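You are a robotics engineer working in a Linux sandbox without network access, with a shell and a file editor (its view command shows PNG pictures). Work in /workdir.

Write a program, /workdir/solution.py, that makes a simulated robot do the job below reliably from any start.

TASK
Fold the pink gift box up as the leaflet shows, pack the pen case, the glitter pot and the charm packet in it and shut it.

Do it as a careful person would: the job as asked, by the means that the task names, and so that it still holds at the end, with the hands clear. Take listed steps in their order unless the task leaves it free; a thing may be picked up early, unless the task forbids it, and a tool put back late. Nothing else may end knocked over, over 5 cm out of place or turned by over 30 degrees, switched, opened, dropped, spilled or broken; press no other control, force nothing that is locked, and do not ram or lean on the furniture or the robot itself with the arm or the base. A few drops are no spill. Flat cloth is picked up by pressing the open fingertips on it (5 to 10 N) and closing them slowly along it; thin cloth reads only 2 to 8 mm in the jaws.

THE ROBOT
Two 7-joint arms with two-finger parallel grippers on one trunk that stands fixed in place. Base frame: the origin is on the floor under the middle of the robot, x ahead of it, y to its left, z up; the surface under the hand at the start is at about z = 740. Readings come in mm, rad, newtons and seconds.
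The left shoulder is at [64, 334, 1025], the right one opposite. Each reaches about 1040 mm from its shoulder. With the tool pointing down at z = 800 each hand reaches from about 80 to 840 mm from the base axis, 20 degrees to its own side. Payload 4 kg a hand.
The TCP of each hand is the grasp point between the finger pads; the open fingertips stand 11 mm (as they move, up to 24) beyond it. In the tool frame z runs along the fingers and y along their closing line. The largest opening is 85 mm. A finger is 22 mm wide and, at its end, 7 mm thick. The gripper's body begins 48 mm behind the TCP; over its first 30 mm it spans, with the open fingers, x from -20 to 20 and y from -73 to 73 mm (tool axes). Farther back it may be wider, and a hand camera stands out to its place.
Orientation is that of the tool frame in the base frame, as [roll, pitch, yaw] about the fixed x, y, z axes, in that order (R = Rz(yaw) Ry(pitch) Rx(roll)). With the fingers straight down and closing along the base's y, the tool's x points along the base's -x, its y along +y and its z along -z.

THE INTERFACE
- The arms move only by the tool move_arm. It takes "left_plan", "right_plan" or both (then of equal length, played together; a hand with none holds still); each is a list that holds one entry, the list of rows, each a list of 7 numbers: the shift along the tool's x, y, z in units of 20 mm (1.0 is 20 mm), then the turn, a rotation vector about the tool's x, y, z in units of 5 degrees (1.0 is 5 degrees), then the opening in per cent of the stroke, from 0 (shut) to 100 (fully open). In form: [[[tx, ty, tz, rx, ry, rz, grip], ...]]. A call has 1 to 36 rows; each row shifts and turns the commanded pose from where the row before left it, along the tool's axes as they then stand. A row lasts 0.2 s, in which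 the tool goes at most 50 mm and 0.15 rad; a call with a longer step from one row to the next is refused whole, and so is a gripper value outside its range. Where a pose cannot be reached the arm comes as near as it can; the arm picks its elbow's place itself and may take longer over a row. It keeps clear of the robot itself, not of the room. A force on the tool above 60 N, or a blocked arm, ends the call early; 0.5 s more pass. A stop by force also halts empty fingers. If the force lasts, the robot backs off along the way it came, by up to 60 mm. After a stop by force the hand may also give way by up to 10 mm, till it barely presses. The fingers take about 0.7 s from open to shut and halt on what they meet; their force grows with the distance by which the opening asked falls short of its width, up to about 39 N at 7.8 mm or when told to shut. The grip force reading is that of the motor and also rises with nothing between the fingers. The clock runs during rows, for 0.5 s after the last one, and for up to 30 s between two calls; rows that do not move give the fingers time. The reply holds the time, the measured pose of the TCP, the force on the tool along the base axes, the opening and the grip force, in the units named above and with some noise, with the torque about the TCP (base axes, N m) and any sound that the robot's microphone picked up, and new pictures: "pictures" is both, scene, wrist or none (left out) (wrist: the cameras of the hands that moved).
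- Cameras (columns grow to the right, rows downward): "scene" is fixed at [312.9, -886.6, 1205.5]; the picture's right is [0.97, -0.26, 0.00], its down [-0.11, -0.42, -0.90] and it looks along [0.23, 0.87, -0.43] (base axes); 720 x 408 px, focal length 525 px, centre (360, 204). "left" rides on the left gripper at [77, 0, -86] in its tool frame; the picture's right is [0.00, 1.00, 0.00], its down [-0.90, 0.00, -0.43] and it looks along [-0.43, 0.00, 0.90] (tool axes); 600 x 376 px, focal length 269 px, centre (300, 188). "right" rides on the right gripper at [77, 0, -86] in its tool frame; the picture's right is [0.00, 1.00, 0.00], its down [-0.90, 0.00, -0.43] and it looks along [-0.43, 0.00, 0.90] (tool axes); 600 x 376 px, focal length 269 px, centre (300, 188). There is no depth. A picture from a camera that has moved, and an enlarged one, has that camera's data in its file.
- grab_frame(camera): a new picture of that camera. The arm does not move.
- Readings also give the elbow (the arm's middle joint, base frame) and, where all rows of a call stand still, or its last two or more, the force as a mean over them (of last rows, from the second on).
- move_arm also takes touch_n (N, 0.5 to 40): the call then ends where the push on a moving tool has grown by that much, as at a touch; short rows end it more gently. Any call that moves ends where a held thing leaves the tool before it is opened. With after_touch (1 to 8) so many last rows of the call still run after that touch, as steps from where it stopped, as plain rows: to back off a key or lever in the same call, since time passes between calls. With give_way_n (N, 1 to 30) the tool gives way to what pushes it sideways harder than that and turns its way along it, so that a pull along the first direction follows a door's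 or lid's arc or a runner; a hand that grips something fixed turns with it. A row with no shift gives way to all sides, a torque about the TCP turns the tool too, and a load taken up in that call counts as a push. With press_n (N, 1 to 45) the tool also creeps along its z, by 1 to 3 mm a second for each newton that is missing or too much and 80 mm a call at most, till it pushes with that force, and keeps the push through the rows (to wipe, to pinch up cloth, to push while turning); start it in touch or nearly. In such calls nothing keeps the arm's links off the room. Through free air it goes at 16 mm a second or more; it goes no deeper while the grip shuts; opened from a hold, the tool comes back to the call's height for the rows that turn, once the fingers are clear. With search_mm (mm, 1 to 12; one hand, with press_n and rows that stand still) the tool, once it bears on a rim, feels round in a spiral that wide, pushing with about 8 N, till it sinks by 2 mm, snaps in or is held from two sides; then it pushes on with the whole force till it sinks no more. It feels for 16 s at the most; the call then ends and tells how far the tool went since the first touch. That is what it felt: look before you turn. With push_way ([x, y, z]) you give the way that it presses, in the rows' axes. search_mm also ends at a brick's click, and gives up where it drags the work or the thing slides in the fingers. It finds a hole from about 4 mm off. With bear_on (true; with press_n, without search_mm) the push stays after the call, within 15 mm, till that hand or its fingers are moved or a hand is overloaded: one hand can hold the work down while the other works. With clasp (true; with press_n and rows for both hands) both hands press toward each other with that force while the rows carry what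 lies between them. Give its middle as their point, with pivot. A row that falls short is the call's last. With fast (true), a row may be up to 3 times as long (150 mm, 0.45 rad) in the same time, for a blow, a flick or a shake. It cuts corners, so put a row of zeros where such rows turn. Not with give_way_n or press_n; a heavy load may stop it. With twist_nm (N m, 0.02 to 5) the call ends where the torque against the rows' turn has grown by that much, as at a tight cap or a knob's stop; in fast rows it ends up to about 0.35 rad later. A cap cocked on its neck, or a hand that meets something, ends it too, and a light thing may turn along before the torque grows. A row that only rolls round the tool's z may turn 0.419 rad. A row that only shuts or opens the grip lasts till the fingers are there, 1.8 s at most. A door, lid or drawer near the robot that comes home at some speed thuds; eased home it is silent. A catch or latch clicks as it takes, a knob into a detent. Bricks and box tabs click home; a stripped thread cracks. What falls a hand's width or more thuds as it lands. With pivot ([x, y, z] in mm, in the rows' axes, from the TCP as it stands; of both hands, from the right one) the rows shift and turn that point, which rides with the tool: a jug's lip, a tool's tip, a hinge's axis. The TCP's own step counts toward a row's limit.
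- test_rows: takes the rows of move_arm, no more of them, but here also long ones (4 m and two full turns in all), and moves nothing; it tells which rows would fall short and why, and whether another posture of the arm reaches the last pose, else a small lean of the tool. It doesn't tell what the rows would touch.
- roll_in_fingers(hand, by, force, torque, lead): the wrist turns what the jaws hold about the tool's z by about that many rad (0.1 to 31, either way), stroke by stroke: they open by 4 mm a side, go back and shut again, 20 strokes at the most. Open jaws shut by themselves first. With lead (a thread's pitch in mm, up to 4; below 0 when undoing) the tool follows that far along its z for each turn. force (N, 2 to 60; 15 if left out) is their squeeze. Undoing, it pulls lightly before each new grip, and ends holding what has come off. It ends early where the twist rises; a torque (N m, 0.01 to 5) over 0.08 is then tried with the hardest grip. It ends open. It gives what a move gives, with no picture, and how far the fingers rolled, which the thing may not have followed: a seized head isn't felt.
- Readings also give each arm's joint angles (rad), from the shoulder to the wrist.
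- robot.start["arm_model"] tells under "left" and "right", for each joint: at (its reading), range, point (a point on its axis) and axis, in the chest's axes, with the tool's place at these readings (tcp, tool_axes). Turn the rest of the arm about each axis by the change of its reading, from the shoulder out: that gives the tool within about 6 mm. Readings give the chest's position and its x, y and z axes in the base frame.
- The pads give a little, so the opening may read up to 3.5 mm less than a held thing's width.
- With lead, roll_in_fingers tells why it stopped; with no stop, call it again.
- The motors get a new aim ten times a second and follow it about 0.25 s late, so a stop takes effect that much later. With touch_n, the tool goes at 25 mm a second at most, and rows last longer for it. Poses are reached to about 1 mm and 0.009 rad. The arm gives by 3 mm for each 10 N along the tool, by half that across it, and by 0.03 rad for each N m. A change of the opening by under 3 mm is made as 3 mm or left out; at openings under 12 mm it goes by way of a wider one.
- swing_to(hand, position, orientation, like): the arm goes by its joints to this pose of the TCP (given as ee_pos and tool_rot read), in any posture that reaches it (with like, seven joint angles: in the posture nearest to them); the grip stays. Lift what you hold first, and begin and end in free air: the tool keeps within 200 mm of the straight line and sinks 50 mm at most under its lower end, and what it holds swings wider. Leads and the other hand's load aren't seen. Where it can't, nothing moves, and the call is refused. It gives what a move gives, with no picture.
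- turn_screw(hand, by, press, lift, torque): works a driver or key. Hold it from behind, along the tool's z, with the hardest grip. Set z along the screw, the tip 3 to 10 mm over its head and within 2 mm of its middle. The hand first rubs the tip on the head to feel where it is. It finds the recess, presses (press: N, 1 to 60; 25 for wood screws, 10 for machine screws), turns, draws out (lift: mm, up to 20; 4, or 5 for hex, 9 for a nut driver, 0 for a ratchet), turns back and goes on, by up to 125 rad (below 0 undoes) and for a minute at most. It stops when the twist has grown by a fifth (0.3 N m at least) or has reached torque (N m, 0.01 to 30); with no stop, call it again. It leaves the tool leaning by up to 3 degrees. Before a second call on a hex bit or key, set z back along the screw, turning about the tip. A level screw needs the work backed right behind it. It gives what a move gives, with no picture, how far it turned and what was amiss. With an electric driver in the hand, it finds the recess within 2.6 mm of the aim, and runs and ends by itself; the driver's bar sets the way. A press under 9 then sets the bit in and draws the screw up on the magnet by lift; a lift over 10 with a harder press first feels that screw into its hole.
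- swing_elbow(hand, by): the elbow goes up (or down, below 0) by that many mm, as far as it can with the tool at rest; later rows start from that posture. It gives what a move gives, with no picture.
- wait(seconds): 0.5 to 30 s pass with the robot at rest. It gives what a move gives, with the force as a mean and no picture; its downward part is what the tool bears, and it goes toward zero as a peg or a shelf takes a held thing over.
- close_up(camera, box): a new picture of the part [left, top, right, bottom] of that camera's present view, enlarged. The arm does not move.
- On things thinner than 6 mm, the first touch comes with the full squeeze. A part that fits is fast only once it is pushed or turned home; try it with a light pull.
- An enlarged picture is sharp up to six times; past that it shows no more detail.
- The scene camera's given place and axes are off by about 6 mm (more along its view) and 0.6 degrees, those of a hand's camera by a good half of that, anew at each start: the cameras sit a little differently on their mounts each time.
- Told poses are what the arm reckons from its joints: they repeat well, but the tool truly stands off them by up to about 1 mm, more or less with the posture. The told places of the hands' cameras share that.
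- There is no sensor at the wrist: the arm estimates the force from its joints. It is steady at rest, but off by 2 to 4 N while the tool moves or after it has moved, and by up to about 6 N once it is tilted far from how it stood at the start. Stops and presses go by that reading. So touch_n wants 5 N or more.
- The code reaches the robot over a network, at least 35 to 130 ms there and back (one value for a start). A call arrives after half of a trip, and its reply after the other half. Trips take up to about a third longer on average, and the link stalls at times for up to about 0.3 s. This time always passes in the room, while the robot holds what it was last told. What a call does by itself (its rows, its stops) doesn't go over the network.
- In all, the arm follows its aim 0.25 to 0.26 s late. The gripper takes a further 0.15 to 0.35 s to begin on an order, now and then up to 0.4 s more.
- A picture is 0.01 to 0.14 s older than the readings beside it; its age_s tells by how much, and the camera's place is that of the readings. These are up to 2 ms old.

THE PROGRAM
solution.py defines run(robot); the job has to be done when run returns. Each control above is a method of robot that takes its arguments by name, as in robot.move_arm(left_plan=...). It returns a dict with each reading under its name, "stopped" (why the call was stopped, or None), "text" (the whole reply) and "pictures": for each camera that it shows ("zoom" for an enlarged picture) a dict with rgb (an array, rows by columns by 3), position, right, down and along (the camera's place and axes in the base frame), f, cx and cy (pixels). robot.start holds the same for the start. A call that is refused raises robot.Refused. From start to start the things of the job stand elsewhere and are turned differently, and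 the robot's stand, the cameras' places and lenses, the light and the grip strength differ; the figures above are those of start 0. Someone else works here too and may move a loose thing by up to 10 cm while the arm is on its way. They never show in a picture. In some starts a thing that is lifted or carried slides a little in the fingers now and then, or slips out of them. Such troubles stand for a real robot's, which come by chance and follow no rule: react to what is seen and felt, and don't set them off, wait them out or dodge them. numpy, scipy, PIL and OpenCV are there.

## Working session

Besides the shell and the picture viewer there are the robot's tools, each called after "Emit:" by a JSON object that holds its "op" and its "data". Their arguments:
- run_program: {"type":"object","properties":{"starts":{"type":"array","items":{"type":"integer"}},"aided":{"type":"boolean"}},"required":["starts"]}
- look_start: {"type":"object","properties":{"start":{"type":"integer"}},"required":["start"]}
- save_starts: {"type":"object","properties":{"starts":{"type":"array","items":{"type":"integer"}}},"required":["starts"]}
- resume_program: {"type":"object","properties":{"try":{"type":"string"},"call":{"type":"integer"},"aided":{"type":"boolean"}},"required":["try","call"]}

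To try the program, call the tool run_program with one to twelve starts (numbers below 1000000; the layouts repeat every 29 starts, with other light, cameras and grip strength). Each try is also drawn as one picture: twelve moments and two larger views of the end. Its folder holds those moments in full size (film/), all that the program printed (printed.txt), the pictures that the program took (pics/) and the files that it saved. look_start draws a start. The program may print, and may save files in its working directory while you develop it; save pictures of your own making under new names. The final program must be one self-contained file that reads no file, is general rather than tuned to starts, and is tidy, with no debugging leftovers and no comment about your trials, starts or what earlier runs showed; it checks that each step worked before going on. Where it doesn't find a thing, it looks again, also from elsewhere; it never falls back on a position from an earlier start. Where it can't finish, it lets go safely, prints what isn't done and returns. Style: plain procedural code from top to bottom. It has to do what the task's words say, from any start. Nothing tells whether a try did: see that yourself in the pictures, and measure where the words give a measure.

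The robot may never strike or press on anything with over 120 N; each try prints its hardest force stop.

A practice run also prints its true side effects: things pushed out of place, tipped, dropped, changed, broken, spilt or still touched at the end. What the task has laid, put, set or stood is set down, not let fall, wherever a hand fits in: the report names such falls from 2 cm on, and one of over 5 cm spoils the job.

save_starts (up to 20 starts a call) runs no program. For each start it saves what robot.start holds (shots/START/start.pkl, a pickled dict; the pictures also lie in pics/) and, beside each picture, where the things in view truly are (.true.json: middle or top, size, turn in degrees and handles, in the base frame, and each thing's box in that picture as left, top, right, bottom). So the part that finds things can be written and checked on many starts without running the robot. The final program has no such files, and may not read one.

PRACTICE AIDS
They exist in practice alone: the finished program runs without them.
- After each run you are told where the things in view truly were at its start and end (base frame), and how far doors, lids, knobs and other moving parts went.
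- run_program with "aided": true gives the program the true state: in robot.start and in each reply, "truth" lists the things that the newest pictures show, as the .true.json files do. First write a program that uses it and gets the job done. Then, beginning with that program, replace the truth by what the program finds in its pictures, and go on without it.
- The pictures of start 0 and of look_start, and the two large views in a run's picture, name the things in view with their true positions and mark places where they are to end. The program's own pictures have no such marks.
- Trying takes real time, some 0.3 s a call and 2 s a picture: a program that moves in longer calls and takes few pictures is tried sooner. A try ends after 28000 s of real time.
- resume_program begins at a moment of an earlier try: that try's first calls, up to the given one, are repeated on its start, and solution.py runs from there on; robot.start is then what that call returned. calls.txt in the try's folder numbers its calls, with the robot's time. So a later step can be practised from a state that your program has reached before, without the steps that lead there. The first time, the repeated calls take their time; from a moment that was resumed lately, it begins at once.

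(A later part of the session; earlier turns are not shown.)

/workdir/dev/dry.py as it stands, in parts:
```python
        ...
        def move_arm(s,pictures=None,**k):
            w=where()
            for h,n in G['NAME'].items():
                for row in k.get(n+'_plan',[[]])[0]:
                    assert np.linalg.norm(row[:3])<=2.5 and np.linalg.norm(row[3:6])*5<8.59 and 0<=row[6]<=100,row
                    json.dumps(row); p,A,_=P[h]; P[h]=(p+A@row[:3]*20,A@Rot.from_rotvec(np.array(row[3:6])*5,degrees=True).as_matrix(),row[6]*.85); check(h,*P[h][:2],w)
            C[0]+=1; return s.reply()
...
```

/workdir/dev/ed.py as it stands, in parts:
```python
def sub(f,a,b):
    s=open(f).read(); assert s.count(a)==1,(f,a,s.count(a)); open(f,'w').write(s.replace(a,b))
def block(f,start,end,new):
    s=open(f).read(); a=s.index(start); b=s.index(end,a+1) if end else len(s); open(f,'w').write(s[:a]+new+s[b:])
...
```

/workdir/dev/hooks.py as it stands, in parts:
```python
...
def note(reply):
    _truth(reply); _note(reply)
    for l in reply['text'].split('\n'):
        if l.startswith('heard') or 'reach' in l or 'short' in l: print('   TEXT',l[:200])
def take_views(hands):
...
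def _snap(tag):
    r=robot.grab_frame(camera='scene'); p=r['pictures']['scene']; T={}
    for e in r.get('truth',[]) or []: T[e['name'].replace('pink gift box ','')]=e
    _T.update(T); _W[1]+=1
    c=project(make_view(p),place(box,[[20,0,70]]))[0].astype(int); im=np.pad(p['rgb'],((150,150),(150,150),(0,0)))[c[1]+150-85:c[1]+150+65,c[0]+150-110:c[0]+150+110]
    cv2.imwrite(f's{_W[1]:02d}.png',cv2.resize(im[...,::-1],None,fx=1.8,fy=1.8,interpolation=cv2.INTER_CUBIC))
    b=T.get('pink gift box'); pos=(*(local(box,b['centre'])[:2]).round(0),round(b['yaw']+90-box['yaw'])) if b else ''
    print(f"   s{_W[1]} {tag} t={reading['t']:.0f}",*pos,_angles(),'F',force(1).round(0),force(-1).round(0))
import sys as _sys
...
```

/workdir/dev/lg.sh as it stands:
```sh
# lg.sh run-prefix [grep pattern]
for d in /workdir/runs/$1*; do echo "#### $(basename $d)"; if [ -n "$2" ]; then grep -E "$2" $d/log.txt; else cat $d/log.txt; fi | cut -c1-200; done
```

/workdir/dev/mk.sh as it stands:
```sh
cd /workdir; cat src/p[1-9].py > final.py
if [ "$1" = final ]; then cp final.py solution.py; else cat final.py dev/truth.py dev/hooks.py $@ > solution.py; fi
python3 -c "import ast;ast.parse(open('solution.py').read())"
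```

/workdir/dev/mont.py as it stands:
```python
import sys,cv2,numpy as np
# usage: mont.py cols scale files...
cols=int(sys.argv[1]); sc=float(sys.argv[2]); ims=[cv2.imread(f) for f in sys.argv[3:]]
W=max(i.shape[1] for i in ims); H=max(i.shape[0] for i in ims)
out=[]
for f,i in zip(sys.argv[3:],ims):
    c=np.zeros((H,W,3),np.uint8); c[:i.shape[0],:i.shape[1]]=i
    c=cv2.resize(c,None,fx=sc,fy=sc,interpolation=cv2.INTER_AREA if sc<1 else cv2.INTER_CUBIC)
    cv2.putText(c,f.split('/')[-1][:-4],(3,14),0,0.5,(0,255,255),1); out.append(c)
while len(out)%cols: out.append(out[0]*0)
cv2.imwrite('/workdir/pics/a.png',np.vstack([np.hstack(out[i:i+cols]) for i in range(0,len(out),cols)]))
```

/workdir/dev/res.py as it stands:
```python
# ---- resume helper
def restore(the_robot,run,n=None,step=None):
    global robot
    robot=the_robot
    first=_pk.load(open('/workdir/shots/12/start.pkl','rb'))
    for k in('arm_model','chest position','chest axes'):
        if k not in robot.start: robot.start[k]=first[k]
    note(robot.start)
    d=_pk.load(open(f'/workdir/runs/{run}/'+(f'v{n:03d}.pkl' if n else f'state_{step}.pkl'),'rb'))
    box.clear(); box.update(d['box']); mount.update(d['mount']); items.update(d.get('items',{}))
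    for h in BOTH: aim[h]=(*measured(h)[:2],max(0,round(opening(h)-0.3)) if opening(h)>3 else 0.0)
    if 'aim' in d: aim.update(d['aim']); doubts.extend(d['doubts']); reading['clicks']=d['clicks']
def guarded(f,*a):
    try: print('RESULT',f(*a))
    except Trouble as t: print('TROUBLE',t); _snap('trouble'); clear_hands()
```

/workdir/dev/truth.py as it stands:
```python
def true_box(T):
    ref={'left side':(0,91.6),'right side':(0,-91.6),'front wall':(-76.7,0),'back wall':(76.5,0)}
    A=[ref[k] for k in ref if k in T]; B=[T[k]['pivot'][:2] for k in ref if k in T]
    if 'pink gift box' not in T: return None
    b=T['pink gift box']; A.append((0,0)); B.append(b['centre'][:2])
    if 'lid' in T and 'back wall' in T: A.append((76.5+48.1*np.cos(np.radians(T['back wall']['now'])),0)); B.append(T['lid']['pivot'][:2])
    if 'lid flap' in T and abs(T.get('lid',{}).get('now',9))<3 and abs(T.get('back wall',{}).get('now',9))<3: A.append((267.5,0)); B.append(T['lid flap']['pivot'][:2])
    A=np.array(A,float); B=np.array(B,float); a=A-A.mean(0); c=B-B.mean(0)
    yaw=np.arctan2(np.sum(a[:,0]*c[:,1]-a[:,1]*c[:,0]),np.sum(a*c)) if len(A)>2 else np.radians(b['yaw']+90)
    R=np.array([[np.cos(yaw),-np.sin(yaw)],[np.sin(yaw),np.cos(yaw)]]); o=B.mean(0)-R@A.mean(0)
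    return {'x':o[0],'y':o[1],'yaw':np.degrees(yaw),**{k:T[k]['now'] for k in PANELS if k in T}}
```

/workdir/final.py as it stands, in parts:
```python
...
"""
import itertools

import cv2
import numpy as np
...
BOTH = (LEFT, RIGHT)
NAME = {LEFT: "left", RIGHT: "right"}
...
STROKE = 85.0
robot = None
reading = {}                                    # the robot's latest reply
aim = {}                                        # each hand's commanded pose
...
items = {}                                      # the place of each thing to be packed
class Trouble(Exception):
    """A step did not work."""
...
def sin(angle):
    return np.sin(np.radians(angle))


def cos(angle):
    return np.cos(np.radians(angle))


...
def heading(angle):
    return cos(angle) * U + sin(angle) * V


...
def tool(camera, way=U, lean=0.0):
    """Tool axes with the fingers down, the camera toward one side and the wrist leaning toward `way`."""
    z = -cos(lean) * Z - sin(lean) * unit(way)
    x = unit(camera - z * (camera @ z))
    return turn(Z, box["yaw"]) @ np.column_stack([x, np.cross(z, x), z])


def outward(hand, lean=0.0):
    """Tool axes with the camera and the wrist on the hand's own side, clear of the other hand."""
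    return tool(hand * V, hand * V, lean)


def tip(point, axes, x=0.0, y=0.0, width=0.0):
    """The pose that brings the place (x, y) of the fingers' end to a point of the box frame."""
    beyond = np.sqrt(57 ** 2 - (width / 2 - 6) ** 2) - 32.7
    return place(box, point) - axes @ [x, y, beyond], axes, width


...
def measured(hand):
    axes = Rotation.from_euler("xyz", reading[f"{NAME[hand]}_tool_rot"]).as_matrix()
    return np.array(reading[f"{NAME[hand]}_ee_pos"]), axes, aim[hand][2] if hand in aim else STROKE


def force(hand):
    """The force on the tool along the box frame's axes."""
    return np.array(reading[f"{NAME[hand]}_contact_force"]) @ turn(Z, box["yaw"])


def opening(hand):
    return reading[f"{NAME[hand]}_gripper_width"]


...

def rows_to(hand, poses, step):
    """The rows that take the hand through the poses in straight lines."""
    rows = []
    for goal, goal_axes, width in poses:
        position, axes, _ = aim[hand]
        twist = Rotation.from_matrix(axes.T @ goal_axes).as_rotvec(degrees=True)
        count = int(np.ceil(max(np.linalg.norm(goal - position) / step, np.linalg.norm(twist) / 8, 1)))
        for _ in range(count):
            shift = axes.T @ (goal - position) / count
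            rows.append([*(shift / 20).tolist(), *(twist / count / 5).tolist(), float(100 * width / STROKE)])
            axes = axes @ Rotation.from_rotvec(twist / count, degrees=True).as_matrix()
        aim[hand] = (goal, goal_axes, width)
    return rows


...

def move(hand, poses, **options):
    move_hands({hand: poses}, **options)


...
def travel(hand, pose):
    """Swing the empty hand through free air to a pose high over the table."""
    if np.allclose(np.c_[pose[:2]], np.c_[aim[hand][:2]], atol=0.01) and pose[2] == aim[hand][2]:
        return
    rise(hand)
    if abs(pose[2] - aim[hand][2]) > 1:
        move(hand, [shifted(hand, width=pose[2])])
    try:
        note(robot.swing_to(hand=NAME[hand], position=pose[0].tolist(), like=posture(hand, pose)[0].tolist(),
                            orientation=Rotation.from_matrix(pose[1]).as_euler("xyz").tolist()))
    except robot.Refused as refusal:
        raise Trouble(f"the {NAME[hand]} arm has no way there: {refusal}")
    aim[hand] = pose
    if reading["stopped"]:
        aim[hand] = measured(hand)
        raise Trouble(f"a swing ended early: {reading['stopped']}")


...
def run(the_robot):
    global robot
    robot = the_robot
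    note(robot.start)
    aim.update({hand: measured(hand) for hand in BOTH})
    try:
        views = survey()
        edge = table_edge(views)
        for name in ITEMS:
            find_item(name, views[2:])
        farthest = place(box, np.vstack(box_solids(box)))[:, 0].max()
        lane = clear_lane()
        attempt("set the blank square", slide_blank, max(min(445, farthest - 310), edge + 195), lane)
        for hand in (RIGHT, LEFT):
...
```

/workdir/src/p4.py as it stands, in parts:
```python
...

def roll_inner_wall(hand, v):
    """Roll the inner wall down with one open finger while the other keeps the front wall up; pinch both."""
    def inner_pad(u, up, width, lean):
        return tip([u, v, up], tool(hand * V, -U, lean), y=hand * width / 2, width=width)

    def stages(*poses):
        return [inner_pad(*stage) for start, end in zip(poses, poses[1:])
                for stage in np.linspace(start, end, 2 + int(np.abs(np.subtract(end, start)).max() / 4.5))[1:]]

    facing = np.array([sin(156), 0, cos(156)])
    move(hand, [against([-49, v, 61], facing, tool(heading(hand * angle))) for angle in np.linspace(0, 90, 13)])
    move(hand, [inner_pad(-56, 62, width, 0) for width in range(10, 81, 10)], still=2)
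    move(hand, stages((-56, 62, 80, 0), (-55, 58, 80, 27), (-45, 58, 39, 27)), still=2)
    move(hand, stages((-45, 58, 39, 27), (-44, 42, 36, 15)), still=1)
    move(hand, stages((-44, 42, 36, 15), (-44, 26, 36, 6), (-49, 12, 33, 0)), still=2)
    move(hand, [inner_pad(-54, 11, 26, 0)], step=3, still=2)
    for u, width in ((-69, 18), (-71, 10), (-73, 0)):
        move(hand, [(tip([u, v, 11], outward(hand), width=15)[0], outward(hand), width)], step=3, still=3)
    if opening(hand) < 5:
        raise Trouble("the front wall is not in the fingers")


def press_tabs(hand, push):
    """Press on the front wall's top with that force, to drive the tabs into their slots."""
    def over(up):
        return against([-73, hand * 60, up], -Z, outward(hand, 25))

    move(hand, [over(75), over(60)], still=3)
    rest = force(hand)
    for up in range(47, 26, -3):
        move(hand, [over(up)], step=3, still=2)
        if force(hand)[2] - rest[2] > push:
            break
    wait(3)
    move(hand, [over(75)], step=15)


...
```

View /workdir/pics/a.png

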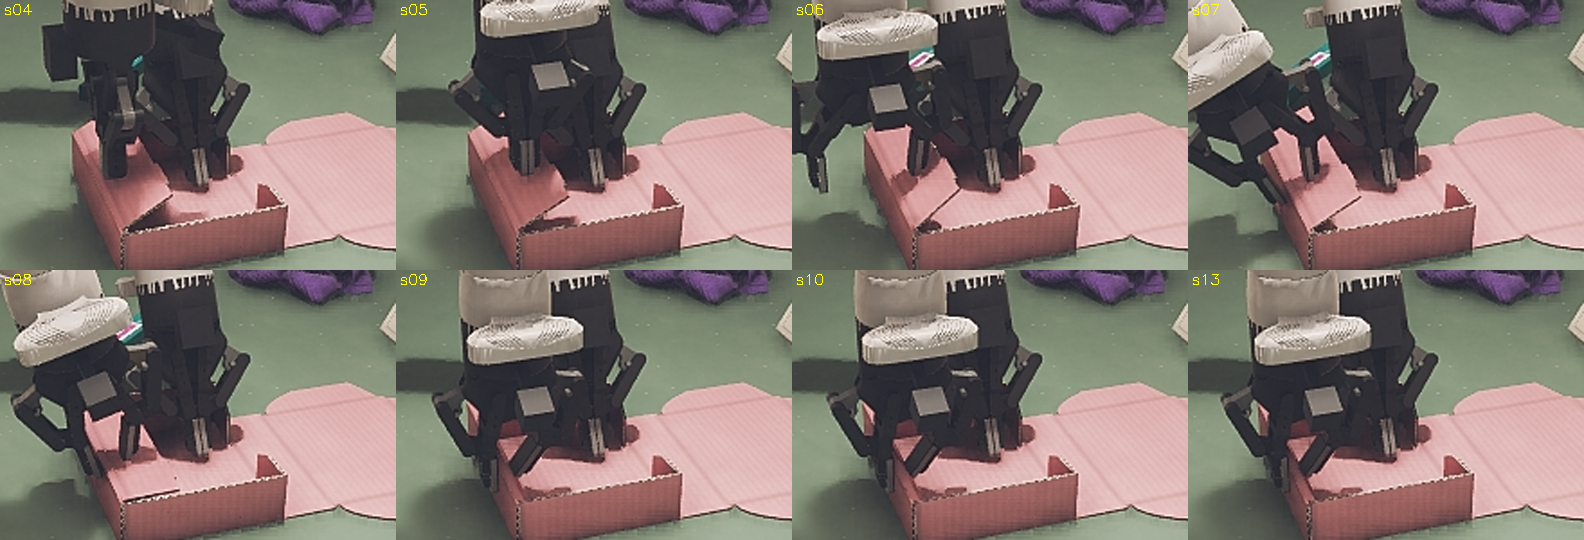

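```bash
cd /workdir
python3 - <<'E'
exec(open('/workdir/dev/ed.py').read())
block(p4,'def roll_inner_wall','def press_tabs','''def roll_inner_wall(hand, v):
    """Roll the inner wall down with one open finger, then pinch both walls so that the tabs pass."""
    def inner_pad(u, up, width):
        return tip([u, v, up], outward(hand), y=hand * width / 2, width=width)

    def rolled(angle, radius):
        u, up = -69.9 + radius * cos(angle) + 1.4 * sin(angle), 48.2 - radius * sin(angle) + 1.4 * cos(angle)
        return inner_pad(u, up, u + 84)

    move(hand, [tip([-32, v, 58], tool(U))], step=6)
    move(hand, [tip([-32, v, 58], tool(heading(hand * angle))) for angle in np.linspace(0, 90, 13)])
    move(hand, [inner_pad(-32, 58, width) for width in np.linspace(7, 56, 8)], still=2)
    move(hand, [inner_pad(-32, 54, 54)] + [rolled(angle, 37.5) for angle in np.linspace(0, 50, 11)], still=1)
    move(hand, [rolled(angle, radius) for angle, radius in np.linspace([53, 39], [66, 42], 6)], still=2)
    for u, width in ((-65, 24), (-66, 22), (-67, 20), (-68, 18), (-69, 15), (-71, 10), (-73, 0)):
        move(hand, [(tip([u, v, 9], outward(hand), width=15)[0], outward(hand), width)], step=3, still=3)
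    if opening(hand) < 5:
        raise Trouble("the front wall is not in the fingers")


''')
s=open('/workdir/dev/hooks.py').read()
s=s.replace("""'F',force(1).round(0),force(-1).round(0))""","""'F',force(1).round(0),force(-1).round(0),'w',*[f"{opening(h):.1f}/{reading[NAME[h]+'_grip_force']:.0f}" for h in BOTH if aim[h][2]<80 and opening(h)>1])""")
open('/workdir/dev/hooks.py','w').write(s)
E
cat > dev/x2.py <<'E'
_SNAP=('roll_inner_wall',)
def run(r):
    restore(r,'043_start6',13); guarded(fold_front)
E
cat dev/ed.py; bash dev/mk.sh dev/res.py dev/x2.py
```

```text
def sub(f,a,b):
    s=open(f).read(); assert s.count(a)==1,(f,a,s.count(a)); open(f,'w').write(s.replace(a,b))
def block(f,start,end,new):
    s=open(f).read(); a=s.index(start); b=s.index(end,a+1) if end else len(s); open(f,'w').write(s[:a]+new+s[b:])
p1,p2,p3,p4,p5=[f'/workdir/src/p{i}.py' for i in range(1,6)]
```

Emit:
{"op": "resume_program", "data": {"try": "043_start6", "call": 102, "aided": true}}

```text
start 6: the program ran to its end; ended at 344 s after 33 calls; force stops 0; side effects: none; picture: runs/050_start6/film.png
truly, at the start (base frame, mm): pink gift box middle [594.0, 44.0, 741.0], turned -114.0 degrees; pen case middle [573.0, 338.0, 749.0], turned -44.0 degrees; pink gift box inside top [595.0, 43.0, 743.0], turned -114.0 degrees; glitter pot middle [467.0, -228.0, 750.0], turned -118.0 degrees; charm packet middle [594.0, -262.0, 749.0], turned -88.0 degrees; pink gift box left front ear middle [546.0, 191.0, 741.0], turned to -0.0 degrees (shut 90.0, open 0.0); pink gift box inner wall middle [451.0, 106.0, 741.0], turned to 0.0 degrees (shut 90.0, open 0.0); pink gift box wall top middle [476.0, 95.0, 741.0], turned to -0.0 degrees (shut 90.0, open 0.0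); pink gift box front wall middle [501.0, 84.0, 741.0], turned to -0.0 degrees (shut 90.0, open 0.0); pink gift box left side middle [640.0, 150.0, 741.0], turned to 0.0 degrees (shut 90.0, open 0.0); pink gift box right side middle [547.0, -62.0, 741.0], turned to 0.0 degrees (shut 90.0, open 0.0); pink gift box right back ear middle [639.0, -102.0, 741.0], turned to 0.0 degrees (shut 90.0, open 0.0); pink gift box right front ear middle [453.0, -21.0, 741.0], turned to -0.0 degrees (shut 90.0, open 0.0); pink gift box right lid wing middle [734.0, -132.0, 741.0], turned to 0.0 degrees (shut 90.0, open 0.0); pink gift box left back ear middle [732.0, 110.0, 741.0], turned to 0.0 degrees (shut 90.0, open 0.0); pink gift box back wall middle [686.0, 4.0, 741.0], turned to -0.0 degrees (shut 90.0, open 0.0)
truly, at the end (base frame, mm): pink gift box middle [557.0, 38.0, 742.0], turned -88.0 degrees; pen case middle [573.0, 338.0, 749.0], turned -44.0 degrees; pink gift box inside top [559.0, 38.0, 743.0], turned -88.0 degrees; glitter pot middle [467.0, -228.0, 750.0], turned -118.0 degrees; charm packet middle [594.0, -262.0, 749.0], turned -88.0 degrees; pink gift box inner wall middle [464.0, 34.0, 805.0], turned to 24.2 degrees (shut 90.0, open 0.0); pink gift box wall top middle [451.0, 34.0, 782.0], turned to 48.1 degrees (shut 90.0, open 0.0); pink gift box right front ear middle [487.0, -27.0, 765.0], turned to 90.2 degrees (shut 90.0, open 0.0); pink gift box front wall middle [465.0, 34.0, 760.0], turned to 50.7 degrees (shut 90.0, open 0.0); pink gift box left front ear middle [482.0, 97.0, 765.0], turned to 91.0 degrees (shut 90.0, open 0.0); pink gift box right side middle [561.0, -53.0, 766.0], turned to 91.3 degrees (shut 90.0, open 0.0); pink gift box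 left back ear middle [625.0, 105.0, 765.0], turned to 95.2 degrees (shut 90.0, open 0.0); pink gift box left side middle [554.0, 129.0, 766.0], turned to 91.6 degrees (shut 90.0, open 0.0); pink gift box right back ear middle [632.0, -23.0, 765.0], turned to 92.7 degrees (shut 90.0, open 0.0); pink gift box back wall middle [658.0, 42.0, 742.0], turned to -0.3 degrees (shut 90.0, open 0.0); pink gift box lid middle [753.0, 46.0, 741.0], turned to 0.2 degrees (shut 90.0, open 0.0)
truly, parts that move: pink gift box left front ear turns from 90 (shut) to 0 (open) degrees: -0 at the start, -0 to 109.6 on the way, 91 at the end; pink gift box inner wall turns from 90 (shut) to 0 (open) degrees: 0 at the start, 0 to 49.5 on the way, 24.2 at the end; pink gift box wall top turns from 90 (shut) to 0 (open) degrees: -0 at the start, -0 to 87.4 on the way, 48.1 at the end; pink gift box front wall turns from 90 (shut) to 0 (open) degrees: -0 at the start, -0 to 91.3 on the way, 50.7 at the end; pink gift box left side turns from 90 (shut) to 0 (open) degrees: 0 at the start, 0 to 91.6 on the way, 91.6 at the end; pink gift box right side turns from 90 (shut) to 0 (open) degrees: 0 at the start, 0 to 91.3 on the way, 91.3 at the end; pink gift box right back ear turns from 90 (shut) to 0 (open) degrees: 0 at the start, 0 to 93.1 on the way, 92.7 at the end; pink gift box right front ear turns from 90 (shut) to 0 (open) degrees: -0 at the start, -0 to 109.5 on the way, 90.2 at the end
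```

```bash
cd /workdir && bash dev/lg.sh 050; python3 dev/mont.py 4 1.0 runs/050_start6/s0[1-6].png runs/050_start6/s1[02].png
```

```text
#### 050_start6
  v1 t=294 n=1 ok (550,38,1.6) err [ 0.3 -0.5  0.1] LS=92/88 LFE=98/101 LBE=98/95 RS=92/87 RFE=102/96 RBE=96/93
   bite -> 10.8
  v2 t=314 n=1 ok (551,39,2.3) err [-1.2  0.4  0.1] FW=7/8 WT=19/14
   raise_front done t=325 {'RS': 87.0, 'LS': 88.1, 'RFE': 109.5, 'LBE': 95.2, 'LFE': 109.6, 'RBE': 93.1, 'FW': 91.3, 'WT': 52.1, 'IW': 9.8} w 0.0 0.0
   s1 roll_inner_wall:9 t=326 2.0 -0.0 0 {'RFE': 106.0, 'LFE': 106.4, 'WT': 69.9} F [ 2.  1. 33.] [-1.  1.  2.] w
   s2 roll_inner_wall:10 t=330 2.0 -0.0 0 {'RFE': 95.9, 'LFE': 100.8, 'WT': 72.0} F [ 2.  1. 32.] [1. 1. 4.] w
   s3 roll_inner_wall:11 t=332 2.0 -0.0 0 {'FW': 87.3, 'WT': 75.0} F [ 1.  1. 32.] [ 0. -1.  2.] w 56.0/0
   s4 roll_inner_wall:12 t=336 -0.0 -0.0 0 {'RS': 91.3, 'LS': 91.6, 'RFE': 90.4, 'LFE': 91.0, 'WT': 85.3, 'IW': 49.5} F [-0.  2. -0.] [1. 0. 3.] w 41.6/1
TROUBLE a move ended early: stopped in row 13 (right hand): the held thing left the tool; the commanded pose is now the measured one
   s5 trouble t=336 -0.0 -0.0 0 {} F [-0.  2. -0.] [1. 0. 3.] w 41.6/1[ WARN:0@0.022] global loadsave.cpp:275 findDecoder imread_('runs/050_start6/s1[02].png'): can't open/read file: check file path/integrity
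Traceback (most recent call last):
  File "/workdir/dev/mont.py", line 4, in <module>
    W=max(i.shape[1] for i in ims); H=max(i.shape[0] for i in ims)
  File "/workdir/dev/mont.py", line 4, in <genexpr>
    W=max(i.shape[1] for i in ims); H=max(i.shape[0] for i in ims)
          ^^^^^^^
AttributeError: 'NoneType' object has no attribute 'shape'
```

View /workdir/pics/a.png

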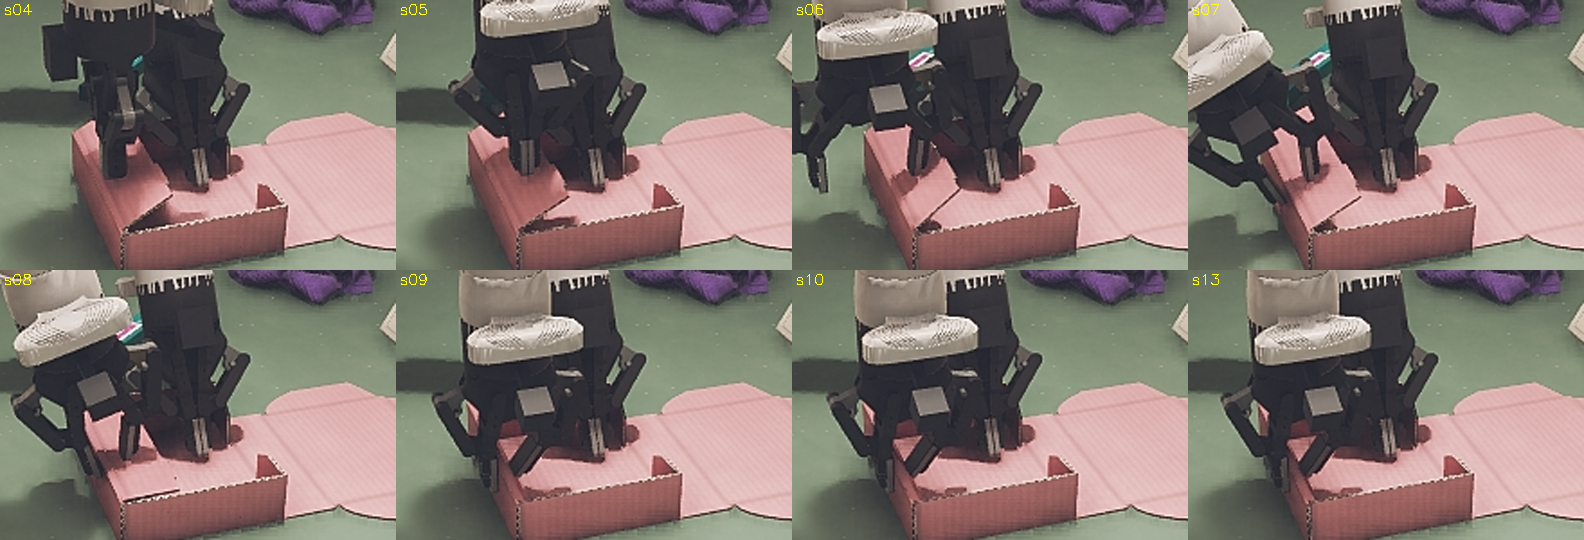

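```bash
cd /workdir
python3 - <<'E'
exec(open('/workdir/dev/ed.py').read())
block(p3,'def rows_to','def move(hand','''def stations(hand, poses, step):
    """The poses, one for each row, that take the hand through the given ones in straight lines."""
    path = [aim[hand]]
    for goal, goal_axes, width in poses:
        position, axes, _ = path[-1]
        twist = Rotation.from_matrix(axes.T @ goal_axes).as_rotvec(degrees=True)
        count = int(np.ceil(max(np.linalg.norm(goal - position) / step, np.linalg.norm(twist) / 8, 1)))
        path += [(position + share * (goal - position),
                  axes @ Rotation.from_rotvec(share * twist, degrees=True).as_matrix(), width)
                 for share in np.arange(1, count + 1) / count]
    return path[1:]


def row_to(hand, pose):
    position, axes, _ = aim[hand]
    aim[hand] = pose
    twist = Rotation.from_matrix(axes.T @ pose[1]).as_rotvec(degrees=True)
    return np.r_[axes.T @ (pose[0] - position) / 20, twist / 5, 100 * pose[2] / STROKE].round(6).tolist()


def move_hands(paths, step=40, still=0, **options):
    """Take each hand through its poses, at most `step` a row, and rest for `still` rows.

    Card that merely brushes both fingers passes for a lost grip, so the move goes on after such a stop."""
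    paths = {hand: stations(hand, poses, step) for hand, poses in paths.items()}
    length = max(map(len, paths.values())) + still
    paths = {hand: path + path[-1:] * (length - len(path)) for hand, path in paths.items()}
    for first in range(0, length, 36):
        plans = {f"{NAME[hand]}_plan": [[row_to(hand, pose) for pose in path[first:first + 36]]]
                 for hand, path in paths.items()}
        note(robot.move_arm(**plans, pictures="none", **options))
        if reading["stopped"] or "out of reach" in reading["text"]:
            meant = {hand: paths.get(hand, [aim[hand]] * length) for hand in BOTH}
            aim.update({hand: measured(hand) for hand in BOTH})
            lost = re.search(r"row (\\d+).*held thing left", reading["stopped"] or "")
            if not lost:
                raise Trouble(f"a move ended early: {reading['stopped'] or 'out of reach'}")
            done = min(first + int(lost[1]), length - 1)
            return move_hands({hand: path[done:] for hand, path in meant.items()}, step, 2, **options)


''')
sub(p1,'import itertools\n','import itertools\nimport re\n')
sub(p3,'''        aim[hand] = measured(hand)
        raise Trouble(f"a swing''','''        aim.update({hand: measured(hand) for hand in BOTH})
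        raise Trouble(f"a swing''')
s=open('/workdir/dev/hooks.py').read()
s=s.replace("if l.startswith('heard') or","if l.startswith('heard') or 'held thing' in l or")
open('/workdir/dev/hooks.py','w').write(s)
E
grep -n "rows_to" -r dev/*.py src | grep -v "^dev/e\|^dev/lib" ; bash dev/mk.sh dev/res.py dev/x2.py
```

```text
(no output)
```

Emit:
{"op": "resume_program", "data": {"try": "043_start6", "call": 102, "aided": true}}

```text
start 6: the program crashed; ended at 337 s after 27 calls; force stops 0; side effects: order box is still touched; order box inner is still touched; picture: runs/051_start6/film.png
truly, at the start (base frame, mm): pink gift box middle [594.0, 44.0, 741.0], turned -114.0 degrees; pen case middle [573.0, 338.0, 749.0], turned -44.0 degrees; pink gift box inside top [595.0, 43.0, 743.0], turned -114.0 degrees; glitter pot middle [467.0, -228.0, 750.0], turned -118.0 degrees; charm packet middle [594.0, -262.0, 749.0], turned -88.0 degrees; pink gift box left front ear middle [546.0, 191.0, 741.0], turned to -0.0 degrees (shut 90.0, open 0.0); pink gift box inner wall middle [451.0, 106.0, 741.0], turned to 0.0 degrees (shut 90.0, open 0.0); pink gift box wall top middle [476.0, 95.0, 741.0], turned to -0.0 degrees (shut 90.0, open 0.0); pink gift box front wall middle [501.0, 84.0, 741.0], turned to -0.0 degrees (shut 90.0, open 0.0); pink gift box left side middle [640.0, 150.0, 741.0], turned to 0.0 degrees (shut 90.0, open 0.0); pink gift box right side middle [547.0, -62.0, 741.0], turned to 0.0 degrees (shut 90.0, open 0.0); pink gift box right back ear middle [639.0, -102.0, 741.0], turned to 0.0 degrees (shut 90.0, open 0.0); pink gift box right front ear middle [453.0, -21.0, 741.0], turned to -0.0 degrees (shut 90.0, open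 0.0); pink gift box right lid wing middle [734.0, -132.0, 741.0], turned to 0.0 degrees (shut 90.0, open 0.0); pink gift box left back ear middle [732.0, 110.0, 741.0], turned to 0.0 degrees (shut 90.0, open 0.0); pink gift box back wall middle [686.0, 4.0, 741.0], turned to -0.0 degrees (shut 90.0, open 0.0)
truly, at the end (base frame, mm): pink gift box middle [553.0, 39.0, 741.0], turned -88.0 degrees; pink gift box inside top [554.0, 39.0, 743.0], turned -88.0 degrees; glitter pot middle [467.0, -228.0, 750.0], turned -118.0 degrees; charm packet middle [594.0, -262.0, 749.0], turned -88.0 degrees; pink gift box wall top middle [478.0, 36.0, 789.0], turned to 91.8 degrees (shut 90.0, open 0.0); pink gift box inner wall middle [498.0, 37.0, 774.0], turned to 42.8 degrees (shut 90.0, open 0.0); pink gift box front wall middle [475.0, 36.0, 766.0], turned to 87.6 degrees (shut 90.0, open 0.0); pink gift box left back ear middle [621.0, 106.0, 765.0], turned to 94.9 degrees (shut 90.0, open 0.0); pink gift box right front ear middle [482.0, -26.0, 765.0], turned to 90.2 degrees (shut 90.0, open 0.0); pink gift box left side middle [549.0, 130.0, 766.0], turned to 91.6 degrees (shut 90.0, open 0.0); pink gift box back wall middle [653.0, 43.0, 741.0], turned to 0.0 degrees (shut 90.0, open 0.0); pink gift box left front ear middle [477.0, 97.0, 765.0], turned to 90.8 degrees (shut 90.0, open 0.0); pink gift box right side middle [556.0, -52.0, 766.0], turned to 91.4 degrees (shut 90.0, open 0.0); pink gift box right back ear middle [627.0, -22.0, 765.0], turned to 93.1 degrees (shut 90.0, open 0.0); pink gift box lid middle [749.0, 47.0, 742.0], turned to -0.0 degrees (shut 90.0, open 0.0); pink gift box left lid wing middle [747.0, 153.0, 742.0], turned to 0.0 degrees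 (shut 90.0, open 0.0)
truly, parts that move: pink gift box left front ear turns from 90 (shut) to 0 (open) degrees: -0 at the start, -0 to 108.1 on the way, 90.8 at the end; pink gift box inner wall turns from 90 (shut) to 0 (open) degrees: 0 at the start, 0 to 42.8 on the way, 42.8 at the end; pink gift box wall top turns from 90 (shut) to 0 (open) degrees: -0 at the start, -0 to 91.8 on the way, 91.8 at the end; pink gift box front wall turns from 90 (shut) to 0 (open) degrees: -0 at the start, -0 to 91.3 on the way, 87.6 at the end; pink gift box left side turns from 90 (shut) to 0 (open) degrees: 0 at the start, 0 to 91.6 on the way, 91.6 at the end; pink gift box right side turns from 90 (shut) to 0 (open) degrees: 0 at the start, 0 to 91.4 on the way, 91.4 at the end; pink gift box right back ear turns from 90 (shut) to 0 (open) degrees: 0 at the start, 0 to 93.1 on the way, 93.1 at the end; pink gift box right front ear turns from 90 (shut) to 0 (open) degrees: -0 at the start, -0 to 107.9 on the way, 90.2 at the end
Traceback (most recent call last):
  File "solution.py", line 1335, in run
    restore(r,'043_start6',13); guarded(fold_front)
                                ~~~~~~~^^^^^^^^^^^^
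  File "solution.py", line 1331, in guarded
    try: print('RESULT',f(*a))
                        ~^^^^
  File "solution.py", line 875, in fold_front
    roll_inner_wall(hand, hand * 25)
    ~~~~~~~~~~~~~~~^^^^^^^^^^^^^^^^^
  File "solution.py", line 1282, in g
    r=f(*a,**k)
  File "solution.py", line 844, in roll_inner_wall
    move(hand, [inner_pad(-32, 54, 54)] + [rolled(angle, 37.5) for angle in np.linspace(0, 50, 11)], still=1)
    ~~~~^^^^^^^^^^^^^^^^^^^^^^^^^^^^^^^^^^^^^^^^^^^^^^^^^^^^^^^^^^^^^^^^^^^^^^^^^^^^^^^^^^^^^^^^^^^^^^^^^^^^^
  File "solution.py", line 500, in move
    move_hands({hand: poses}, **options)
    ~~~~~~~~~~^^^^^^^^^^^^^^^^^^^^^^^^^^
  File "solution.py", line 1311, in move_hands
    try: _mh(paths,**k)
         ~~~^^^^^^^^^^^
  File "solution.py", line 496, in move_hands
    return move_hands({hand: path[done:] for hand, path in meant.items()}, step, 2, **options)
TypeError: move_hands() takes 1 positional argument but 3 were given
```

```bash
cd /workdir && bash dev/lg.sh 051
```

```text
#### 051_start6
  v1 t=294 n=1 ok (550,38,1.6) err [ 0.3 -0.3  0.1] LS=92/88 LFE=98/101 LBE=98/95 RS=91/87 RFE=102/96 RBE=96/93
   bite -> 12.7
  v2 t=315 n=1 ok (552,39,2.5) err [-1.3  0.5  0.2] FW=6/7 WT=21/16
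   raise_front done t=326 {'RS': 87.0, 'LS': 88.1, 'RFE': 107.9, 'LBE': 94.9, 'LFE': 108.1, 'RBE': 93.1, 'FW': 91.3, 'WT': 51.8, 'IW': 9.7} w 0.0 0.0
   s1 roll_inner_wall:9 t=328 2.0 -0.0 0 {'RFE': 105.4, 'LFE': 105.9, 'WT': 70.3} F [ 2.  2. 33.] [-2.  1.  3.] w
   s2 roll_inner_wall:10 t=331 2.0 -0.0 0 {'RFE': 95.9, 'LFE': 100.8} F [ 2.  2. 33.] [1. 0. 3.] w
   s3 roll_inner_wall:11 t=334 1.0 -0.0 0 {'FW': 88.0, 'WT': 73.9} F [ 2.  2. 33.] [1. 1. 3.] w 57.0/1
   TEXT stopped in row 13 (right hand): the held thing left the tool; the commanded pose is now the measured one
   s4 roll_inner_wall:12 t=337 1.0 -0.0 0 {'RS': 91.4, 'LS': 91.6, 'RFE': 90.2, 'LFE': 90.8, 'WT': 91.8, 'IW': 42.8} F [-0.  2.  0.] [ 1. -0.  3.] w 38.4/1
```

```bash
cd /workdir && python3 - <<'E'
exec(open('/workdir/dev/ed.py').read())
sub(p3,"}, step, 2, **options)","}, step=step, still=2, **options)")
E
bash dev/mk.sh dev/res.py dev/x2.py
```

```text
(no output)
```

Emit:
{"op": "resume_program", "data": {"try": "043_start6", "call": 102, "aided": true}}

```text
start 6: the program ran to its end; ended at 385 s after 66 calls; force stops 0; side effects: none; picture: runs/052_start6/film.png
truly, at the start (base frame, mm): pink gift box middle [594.0, 44.0, 741.0], turned -114.0 degrees; pen case middle [573.0, 338.0, 749.0], turned -44.0 degrees; pink gift box inside top [595.0, 43.0, 743.0], turned -114.0 degrees; glitter pot middle [467.0, -228.0, 750.0], turned -118.0 degrees; charm packet middle [594.0, -262.0, 749.0], turned -88.0 degrees; pink gift box left front ear middle [546.0, 191.0, 741.0], turned to -0.0 degrees (shut 90.0, open 0.0); pink gift box inner wall middle [451.0, 106.0, 741.0], turned to 0.0 degrees (shut 90.0, open 0.0); pink gift box wall top middle [476.0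, 95.0, 741.0], turned to -0.0 degrees (shut 90.0, open 0.0); pink gift box front wall middle [501.0, 84.0, 741.0], turned to -0.0 degrees (shut 90.0, open 0.0); pink gift box left side middle [640.0, 150.0, 741.0], turned to 0.0 degrees (shut 90.0, open 0.0); pink gift box right side middle [547.0, -62.0, 741.0], turned to 0.0 degrees (shut 90.0, open 0.0); pink gift box right back ear middle [639.0, -102.0, 741.0], turned to 0.0 degrees (shut 90.0, open 0.0); pink gift box right front ear middle [453.0, -21.0, 741.0], turned to -0.0 degrees (shut 90.0, open 0.0); pink gift box right lid wing middle [734.0, -132.0, 741.0], turned to 0.0 degrees (shut 90.0, open 0.0); pink gift box left back ear middle [732.0, 110.0, 741.0], turned to 0.0 degrees (shut 90.0, open 0.0); pink gift box back wall middle [686.0, 4.0, 741.0], turned to -0.0 degrees (shut 90.0, open 0.0)
truly, at the end (base frame, mm): pink gift box middle [551.0, 41.0, 741.0], turned -88.0 degrees; pen case middle [573.0, 338.0, 749.0], turned -44.0 degrees; pink gift box inside top [553.0, 41.0, 743.0], turned -88.0 degrees; glitter pot middle [467.0, -228.0, 750.0], turned -118.0 degrees; charm packet middle [594.0, -262.0, 749.0], turned -88.0 degrees; pink gift box left side middle [548.0, 132.0, 766.0], turned to 91.5 degrees (shut 90.0, open 0.0); pink gift box right side middle [555.0, -50.0, 766.0], turned to 91.2 degrees (shut 90.0, open 0.0); pink gift box wall top middle [478.0, 38.0, 790.0], turned to 81.5 degrees (shut 90.0, open 0.0); pink gift box left back ear middle [620.0, 108.0, 765.0], turned to 94.5 degrees (shut 90.0, open 0.0); pink gift box right back ear middle [626.0, -20.0, 765.0], turned to 93.0 degrees (shut 90.0, open 0.0); pink gift box inner wall middle [482.0, 38.0, 767.0],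 turned to 97.5 degrees (shut 90.0, open 0.0); pink gift box front wall middle [475.0, 38.0, 766.0], turned to 89.5 degrees (shut 90.0, open 0.0); pink gift box back wall middle [652.0, 45.0, 741.0], turned to -0.0 degrees (shut 90.0, open 0.0); pink gift box left lid wing middle [746.0, 154.0, 742.0], turned to 0.1 degrees (shut 90.0, open 0.0); pink gift box right lid wing middle [755.0, -56.0, 742.0], turned to 0.0 degrees (shut 90.0, open 0.0); pink gift box lid middle [747.0, 49.0, 741.0], turned to -0.0 degrees (shut 90.0, open 0.0)
truly, parts that move: pink gift box left front ear turns from 90 (shut) to 0 (open) degrees: -0 at the start, -0 to 108.6 on the way, 89.6 at the end; pink gift box inner wall turns from 90 (shut) to 0 (open) degrees: 0 at the start, 0 to 109.2 on the way, 97.5 at the end; pink gift box wall top turns from 90 (shut) to 0 (open) degrees: -0 at the start, -0 to 97.9 on the way, 81.5 at the end; pink gift box front wall turns from 90 (shut) to 0 (open) degrees: -0 at the start, -0 to 91.3 on the way, 89.5 at the end; pink gift box left side turns from 90 (shut) to 0 (open) degrees: 0 at the start, 0 to 91.6 on the way, 91.5 at the end; pink gift box right side turns from 90 (shut) to 0 (open) degrees: 0 at the start, 0 to 91.2 on the way, 91.2 at the end; pink gift box right back ear turns from 90 (shut) to 0 (open) degrees: 0 at the start, 0 to 93.1 on the way, 93 at the end; pink gift box right front ear turns from 90 (shut) to 0 (open) degrees: -0 at the start, -0 to 108.4 on the way, 89.6 at the end
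```

```bash
cd /workdir && bash dev/lg.sh 052 | tail -n +5
```

```text
   raise_front done t=325 {'RS': 87.0, 'LS': 88.1, 'RFE': 108.4, 'LBE': 94.5, 'LFE': 108.6, 'RBE': 93.1, 'FW': 91.3, 'WT': 53.5, 'IW': 9.5} w 0.0 0.0
   s1 roll_inner_wall:9 t=326 1.0 -1.0 0 {'RFE': 105.4, 'LFE': 105.8, 'WT': 71.2} F [ 2.  1. 33.] [-1.  0.  2.] w
   s2 roll_inner_wall:10 t=330 1.0 -1.0 0 {'RFE': 95.9, 'LFE': 100.8} F [ 2.  0. 32.] [1. 1. 4.] w
   s3 roll_inner_wall:11 t=332 1.0 -1.0 0 {'FW': 87.5, 'WT': 75.8} F [ 2.  1. 32.] [ 0. -1.  2.] w 56.0/0
   TEXT stopped in row 13 (right hand): the held thing left the tool; the commanded pose is now the measured one
   s4 roll_inner_wall:12 t=337 0.0 -1.0 0 {'RS': 91.2, 'LS': 91.6, 'RFE': 89.7, 'LFE': 90.0, 'WT': 93.4, 'IW': 46.1} F [ 2.  2. 35.] [1. 2. 3.] w 38.4/1
   s5 roll_inner_wall:13 t=340 0.0 -1.0 0 {'WT': 97.9, 'IW': 57.5} F [ 2.  2. 35.] [ 3. -0.  4.] w 31.7/1
   s6 roll_inner_wall:15 t=341 0.0 -1.0 0 {'IW': 61.4} F [ 2.  2. 35.] [1. 0. 3.] w 25.3/4
   s7 roll_inner_wall:15 t=343 0.0 -1.0 0 {} F [ 2.  2. 35.] [ 2. -2.  1.] w 25.0/9
   s8 roll_inner_wall:15 t=344 0.0 -1.0 0 {'WT': 94.2, 'IW': 65.8} F [ 2.  2. 35.] [ 1. -3.  1.] w 24.0/15
   s9 roll_inner_wall:15 t=346 0.0 -1.0 0 {'WT': 89.4, 'IW': 72.7} F [ 2.  2. 36.] [ 3. -2.  1.] w 22.4/17
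   s10 roll_inner_wall:15 t=347 0.0 -1.0 0 {'WT': 82.6, 'IW': 83.1} F [ 2.  2. 35.] [ 2. -2.  3.] w 19.5/21
   s11 roll_inner_wall:15 t=349 0.0 -1.0 0 {'WT': 71.0, 'IW': 102.9} F [ 2.  2. 36.] [ 1. -3.  4.] w 13.4/15
   s12 roll_inner_wall:15 t=351 0.0 0.0 0 {'FW': 90.0, 'IW': 109.2} F [ 1.  2. 36.] [ 2. -3.  3.] w 9.3/38
   roll_inner_wall done t=351 {} w 0.0 9.3
   TEXT heard: click, click
   press_tabs done t=372 {'WT': 81.7, 'IW': 98.8} w 0.0 9.3
  v3 t=385 n=2 ok (552,41,2.4) err [ 0.  -0.5  0. ] FW=90/90 WT=87/82 IW=90/98 LS=95/92 LFE=98/90 RS=95/91 RFE=102/90
RESULT True
```

```bash
cd /workdir && python3 - <<'E'
exec(open('/workdir/dev/ed.py').read())
sub(p4,"((-65, 24), (-66, 22), (-67, 20), (-68, 18), (-69, 15), (-71, 10), (-73, 0))","((-68, 19), (-71, 10), (-73, 0))")
E
cat dev/bad.py; cat dev/chain.py; grep -n "v[0-9]" runs/044_start2/log.txt | cut -c1-200; python3 dev/bad.py 044_start2 2
```

```text
exec(open('/workdir/dev/off.py').read())
run=sys.argv[1]; ims=[]
for n in map(int,sys.argv[2:]):
    d=rec(run,n)
    spreads = {"x": 20.0, "y": 20.0, "yaw": 10.0, **{name: 3.0 for name in PANELS if box.get(name)}}
    state,views,counts=fit(box,spreads,box_solids,d['views'],d['calibrate']); print(n,counts.tolist())
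    solids=[place(state,s) for s in box_solids(state)]
    for v in views:
        im=paint(v); b,nn=outline_points(v,solids); px=b@project(v,np.vstack(solids))
        w=sample(v['evidence'],(px-2.5*nn)[None])[0]; o=sample(v['evidence'],(px+2.5*nn)[None])[0]
        im2=v['bgr'].copy()
        for p,a,c in zip(px,w,o):
            col=(0,0,255) if a<-0.5 else (255,0,0) if c>0.6 else (255,255,255)
            cv2.circle(im,(int(p[0]),int(p[1])),1,col,-1)
        ims+=[im2,im]
sheet(ims,4,0.66)
# re-run the vision chain of a run (calibration first), errors against truth: chain.py runs...
exec(open('/workdir/dev/off.py').read())
import os
if os.path.exists('/workdir/dev/try.py'): exec(open('/workdir/dev/try.py').read())
tot=[]; toti=[]
for run in sys.argv[1:]:
  for dd in sorted(glob.glob(f'/workdir/runs/{run}*')):
    M=None; E=[]; EI=[]; bad=[]
    for f in sorted(glob.glob(dd+'/v*.pkl')):
        n=int(f[-7:-4]); d=rec(os.path.basename(dd),n); T=d['T']
        if M is not None:
            for h in BOTH: mount[h][:]=M[h]
        if d['kind']=='item':
            t=T.get(d['name'])
            if not t or t['tilt']>3: continue
            r=spot_item(d['name'],d['near'],max(80,d['reach']),d['views'])
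            if r: EI.append((r['x']-t['centre'][0],r['y']-t['centre'][1],n,d['name'][0]))
            else: bad.append(f'{n}{d["name"][0]}')
            continue
        tb=true_box(T)
        if d['calibrate'] and M is not None: continue
        if abs(box['yaw']-tb['yaw'])>5 or np.hypot(box['x']-tb['x'],box['y']-tb['y'])>12 or tb.get('lid',0)>15: continue
        ok=fit_box(d['views'],d['calibrate'])
        if d['calibrate']: M={h:mount[h].copy() for h in BOTH}; print(os.path.basename(dd),M[1],M[-1])
        if ok: E.append([box[k]-tb[k] for k in('x','y','yaw')])
        else: bad.append(n)
    E=np.array(E); tot+=list(E); toti+=[e[:2] for e in EI]
    print('   box mean',E.mean(0),'max',np.abs(E).max(0),'bad',bad); print('   items',' '.join(f'{n}{c}:{a:.0f},{b:.0f}' for a,b,n,c in EI))
print('rms',np.sqrt(np.mean(np.square(tot),0)).round(2).tolist(),np.sqrt(np.mean(np.square(toti),0)).round(2).tolist())
2:  v1 t=826 n=1 ok (415,-165,-1.4) err [-0.1  0.  -0.2] FW=91/90 WT=75/80 IW=90/99 BW=42/42 LF=57/53 LS=95/92 LFE=99/90 LBE=98/93 LLW=94/90 RS=95/92 RFE=101/90 RBE=101/93 RLW=101/95
21:  v2 t=909 n=2 ok (415,-164,-1.1) err [ 1.  -0.1  0.2] BW=88/88 lid=22/94 LF=90/85 LBE=98/90 RBE=101/90
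2 [[257, 22], [261, 46]]
```

View /workdir/pics/a.png

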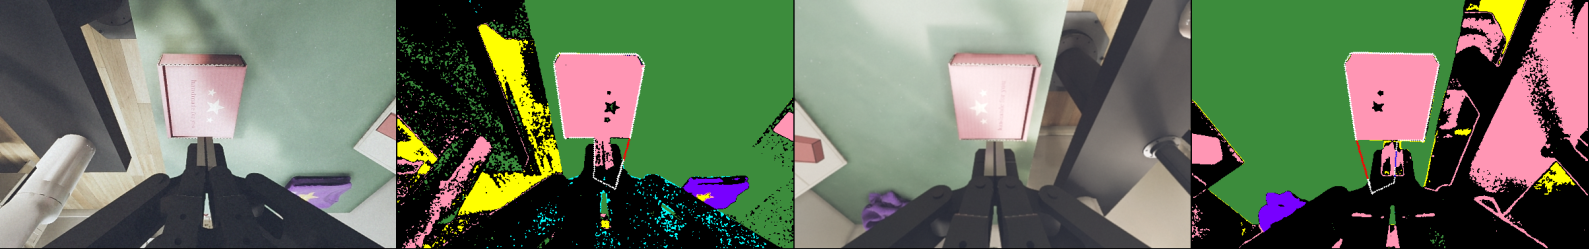

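```bash
cd /workdir && cat dev/off.py | head -40
```

```text
import sys,json,pickle,time,glob,numpy as np,cv2
np.set_printoptions(precision=1,suppress=True,linewidth=200)
exec(open('/workdir/src/p1.py').read()+open('/workdir/src/p2.py').read())
exec(open('/workdir/dev/truth.py').read())
def load(s):
    st=pickle.load(open(f'/workdir/shots/{s}/start.pkl','rb')); T={}
    for c in('scene','left','right'):
        for e in json.load(open(f'/workdir/shots/{s}/pics/000_{c}.true.json'))['things']: T[e['name'].replace('pink gift box ','')]=e
    return st,T
def paint(view):
    im=np.zeros(view['pink'].shape+(3,),np.uint8)
    for k,c in(('table',(60,140,60)),('pink',(180,150,255)),('teal',(255,255,0)),('purple',(255,0,120)),('yellow',(0,255,255))): im[view[k]]=c
    return im
def draw(im,view,solids,col=(255,255,255)):
    b,n=outline_points(view,solids)
    for p in b@project(view,np.vstack(solids)):
        if 0<=p[0]<im.shape[1]-1 and 0<=p[1]<im.shape[0]-1: im[int(round(p[1])),int(round(p[0]))]=col
    return im
def sheet(ims,cols,sc=1):
    H=max(i.shape[0] for i in ims); W=max(i.shape[1] for i in ims)
    ims=[np.pad(i,((0,H-i.shape[0]+2),(0,W-i.shape[1]+2),(0,0))) for i in ims]
    while len(ims)%cols: ims.append(ims[0]*0)
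    cv2.imwrite('/workdir/pics/a.png',cv2.resize(np.vstack([np.hstack(ims[i:i+cols]) for i in range(0,len(ims),cols)]),None,fx=sc,fy=sc,interpolation=cv2.INTER_AREA if sc<1 else cv2.INTER_CUBIC))
def rec(run,n):
    d=pickle.load(open(glob.glob(f'/workdir/runs/{run:03d}_*/**/v{n:03d}.pkl' if isinstance(run,int) else f'/workdir/runs/{run}/**/v{n:03d}.pkl',recursive=True)[0],'rb'))
    for h in BOTH: mount[h]=d['mount'][h].copy()
    box.clear(); box.update(d['box']); d['views']=[]
    for p,h in d['pics']:
        p={**p,'rgb':cv2.imdecode(p['rgb'],1)}; v=make_view(p,h); v['bgr']=p['rgb'][...,::-1].copy(); d['views'].append(v)
    return d
```

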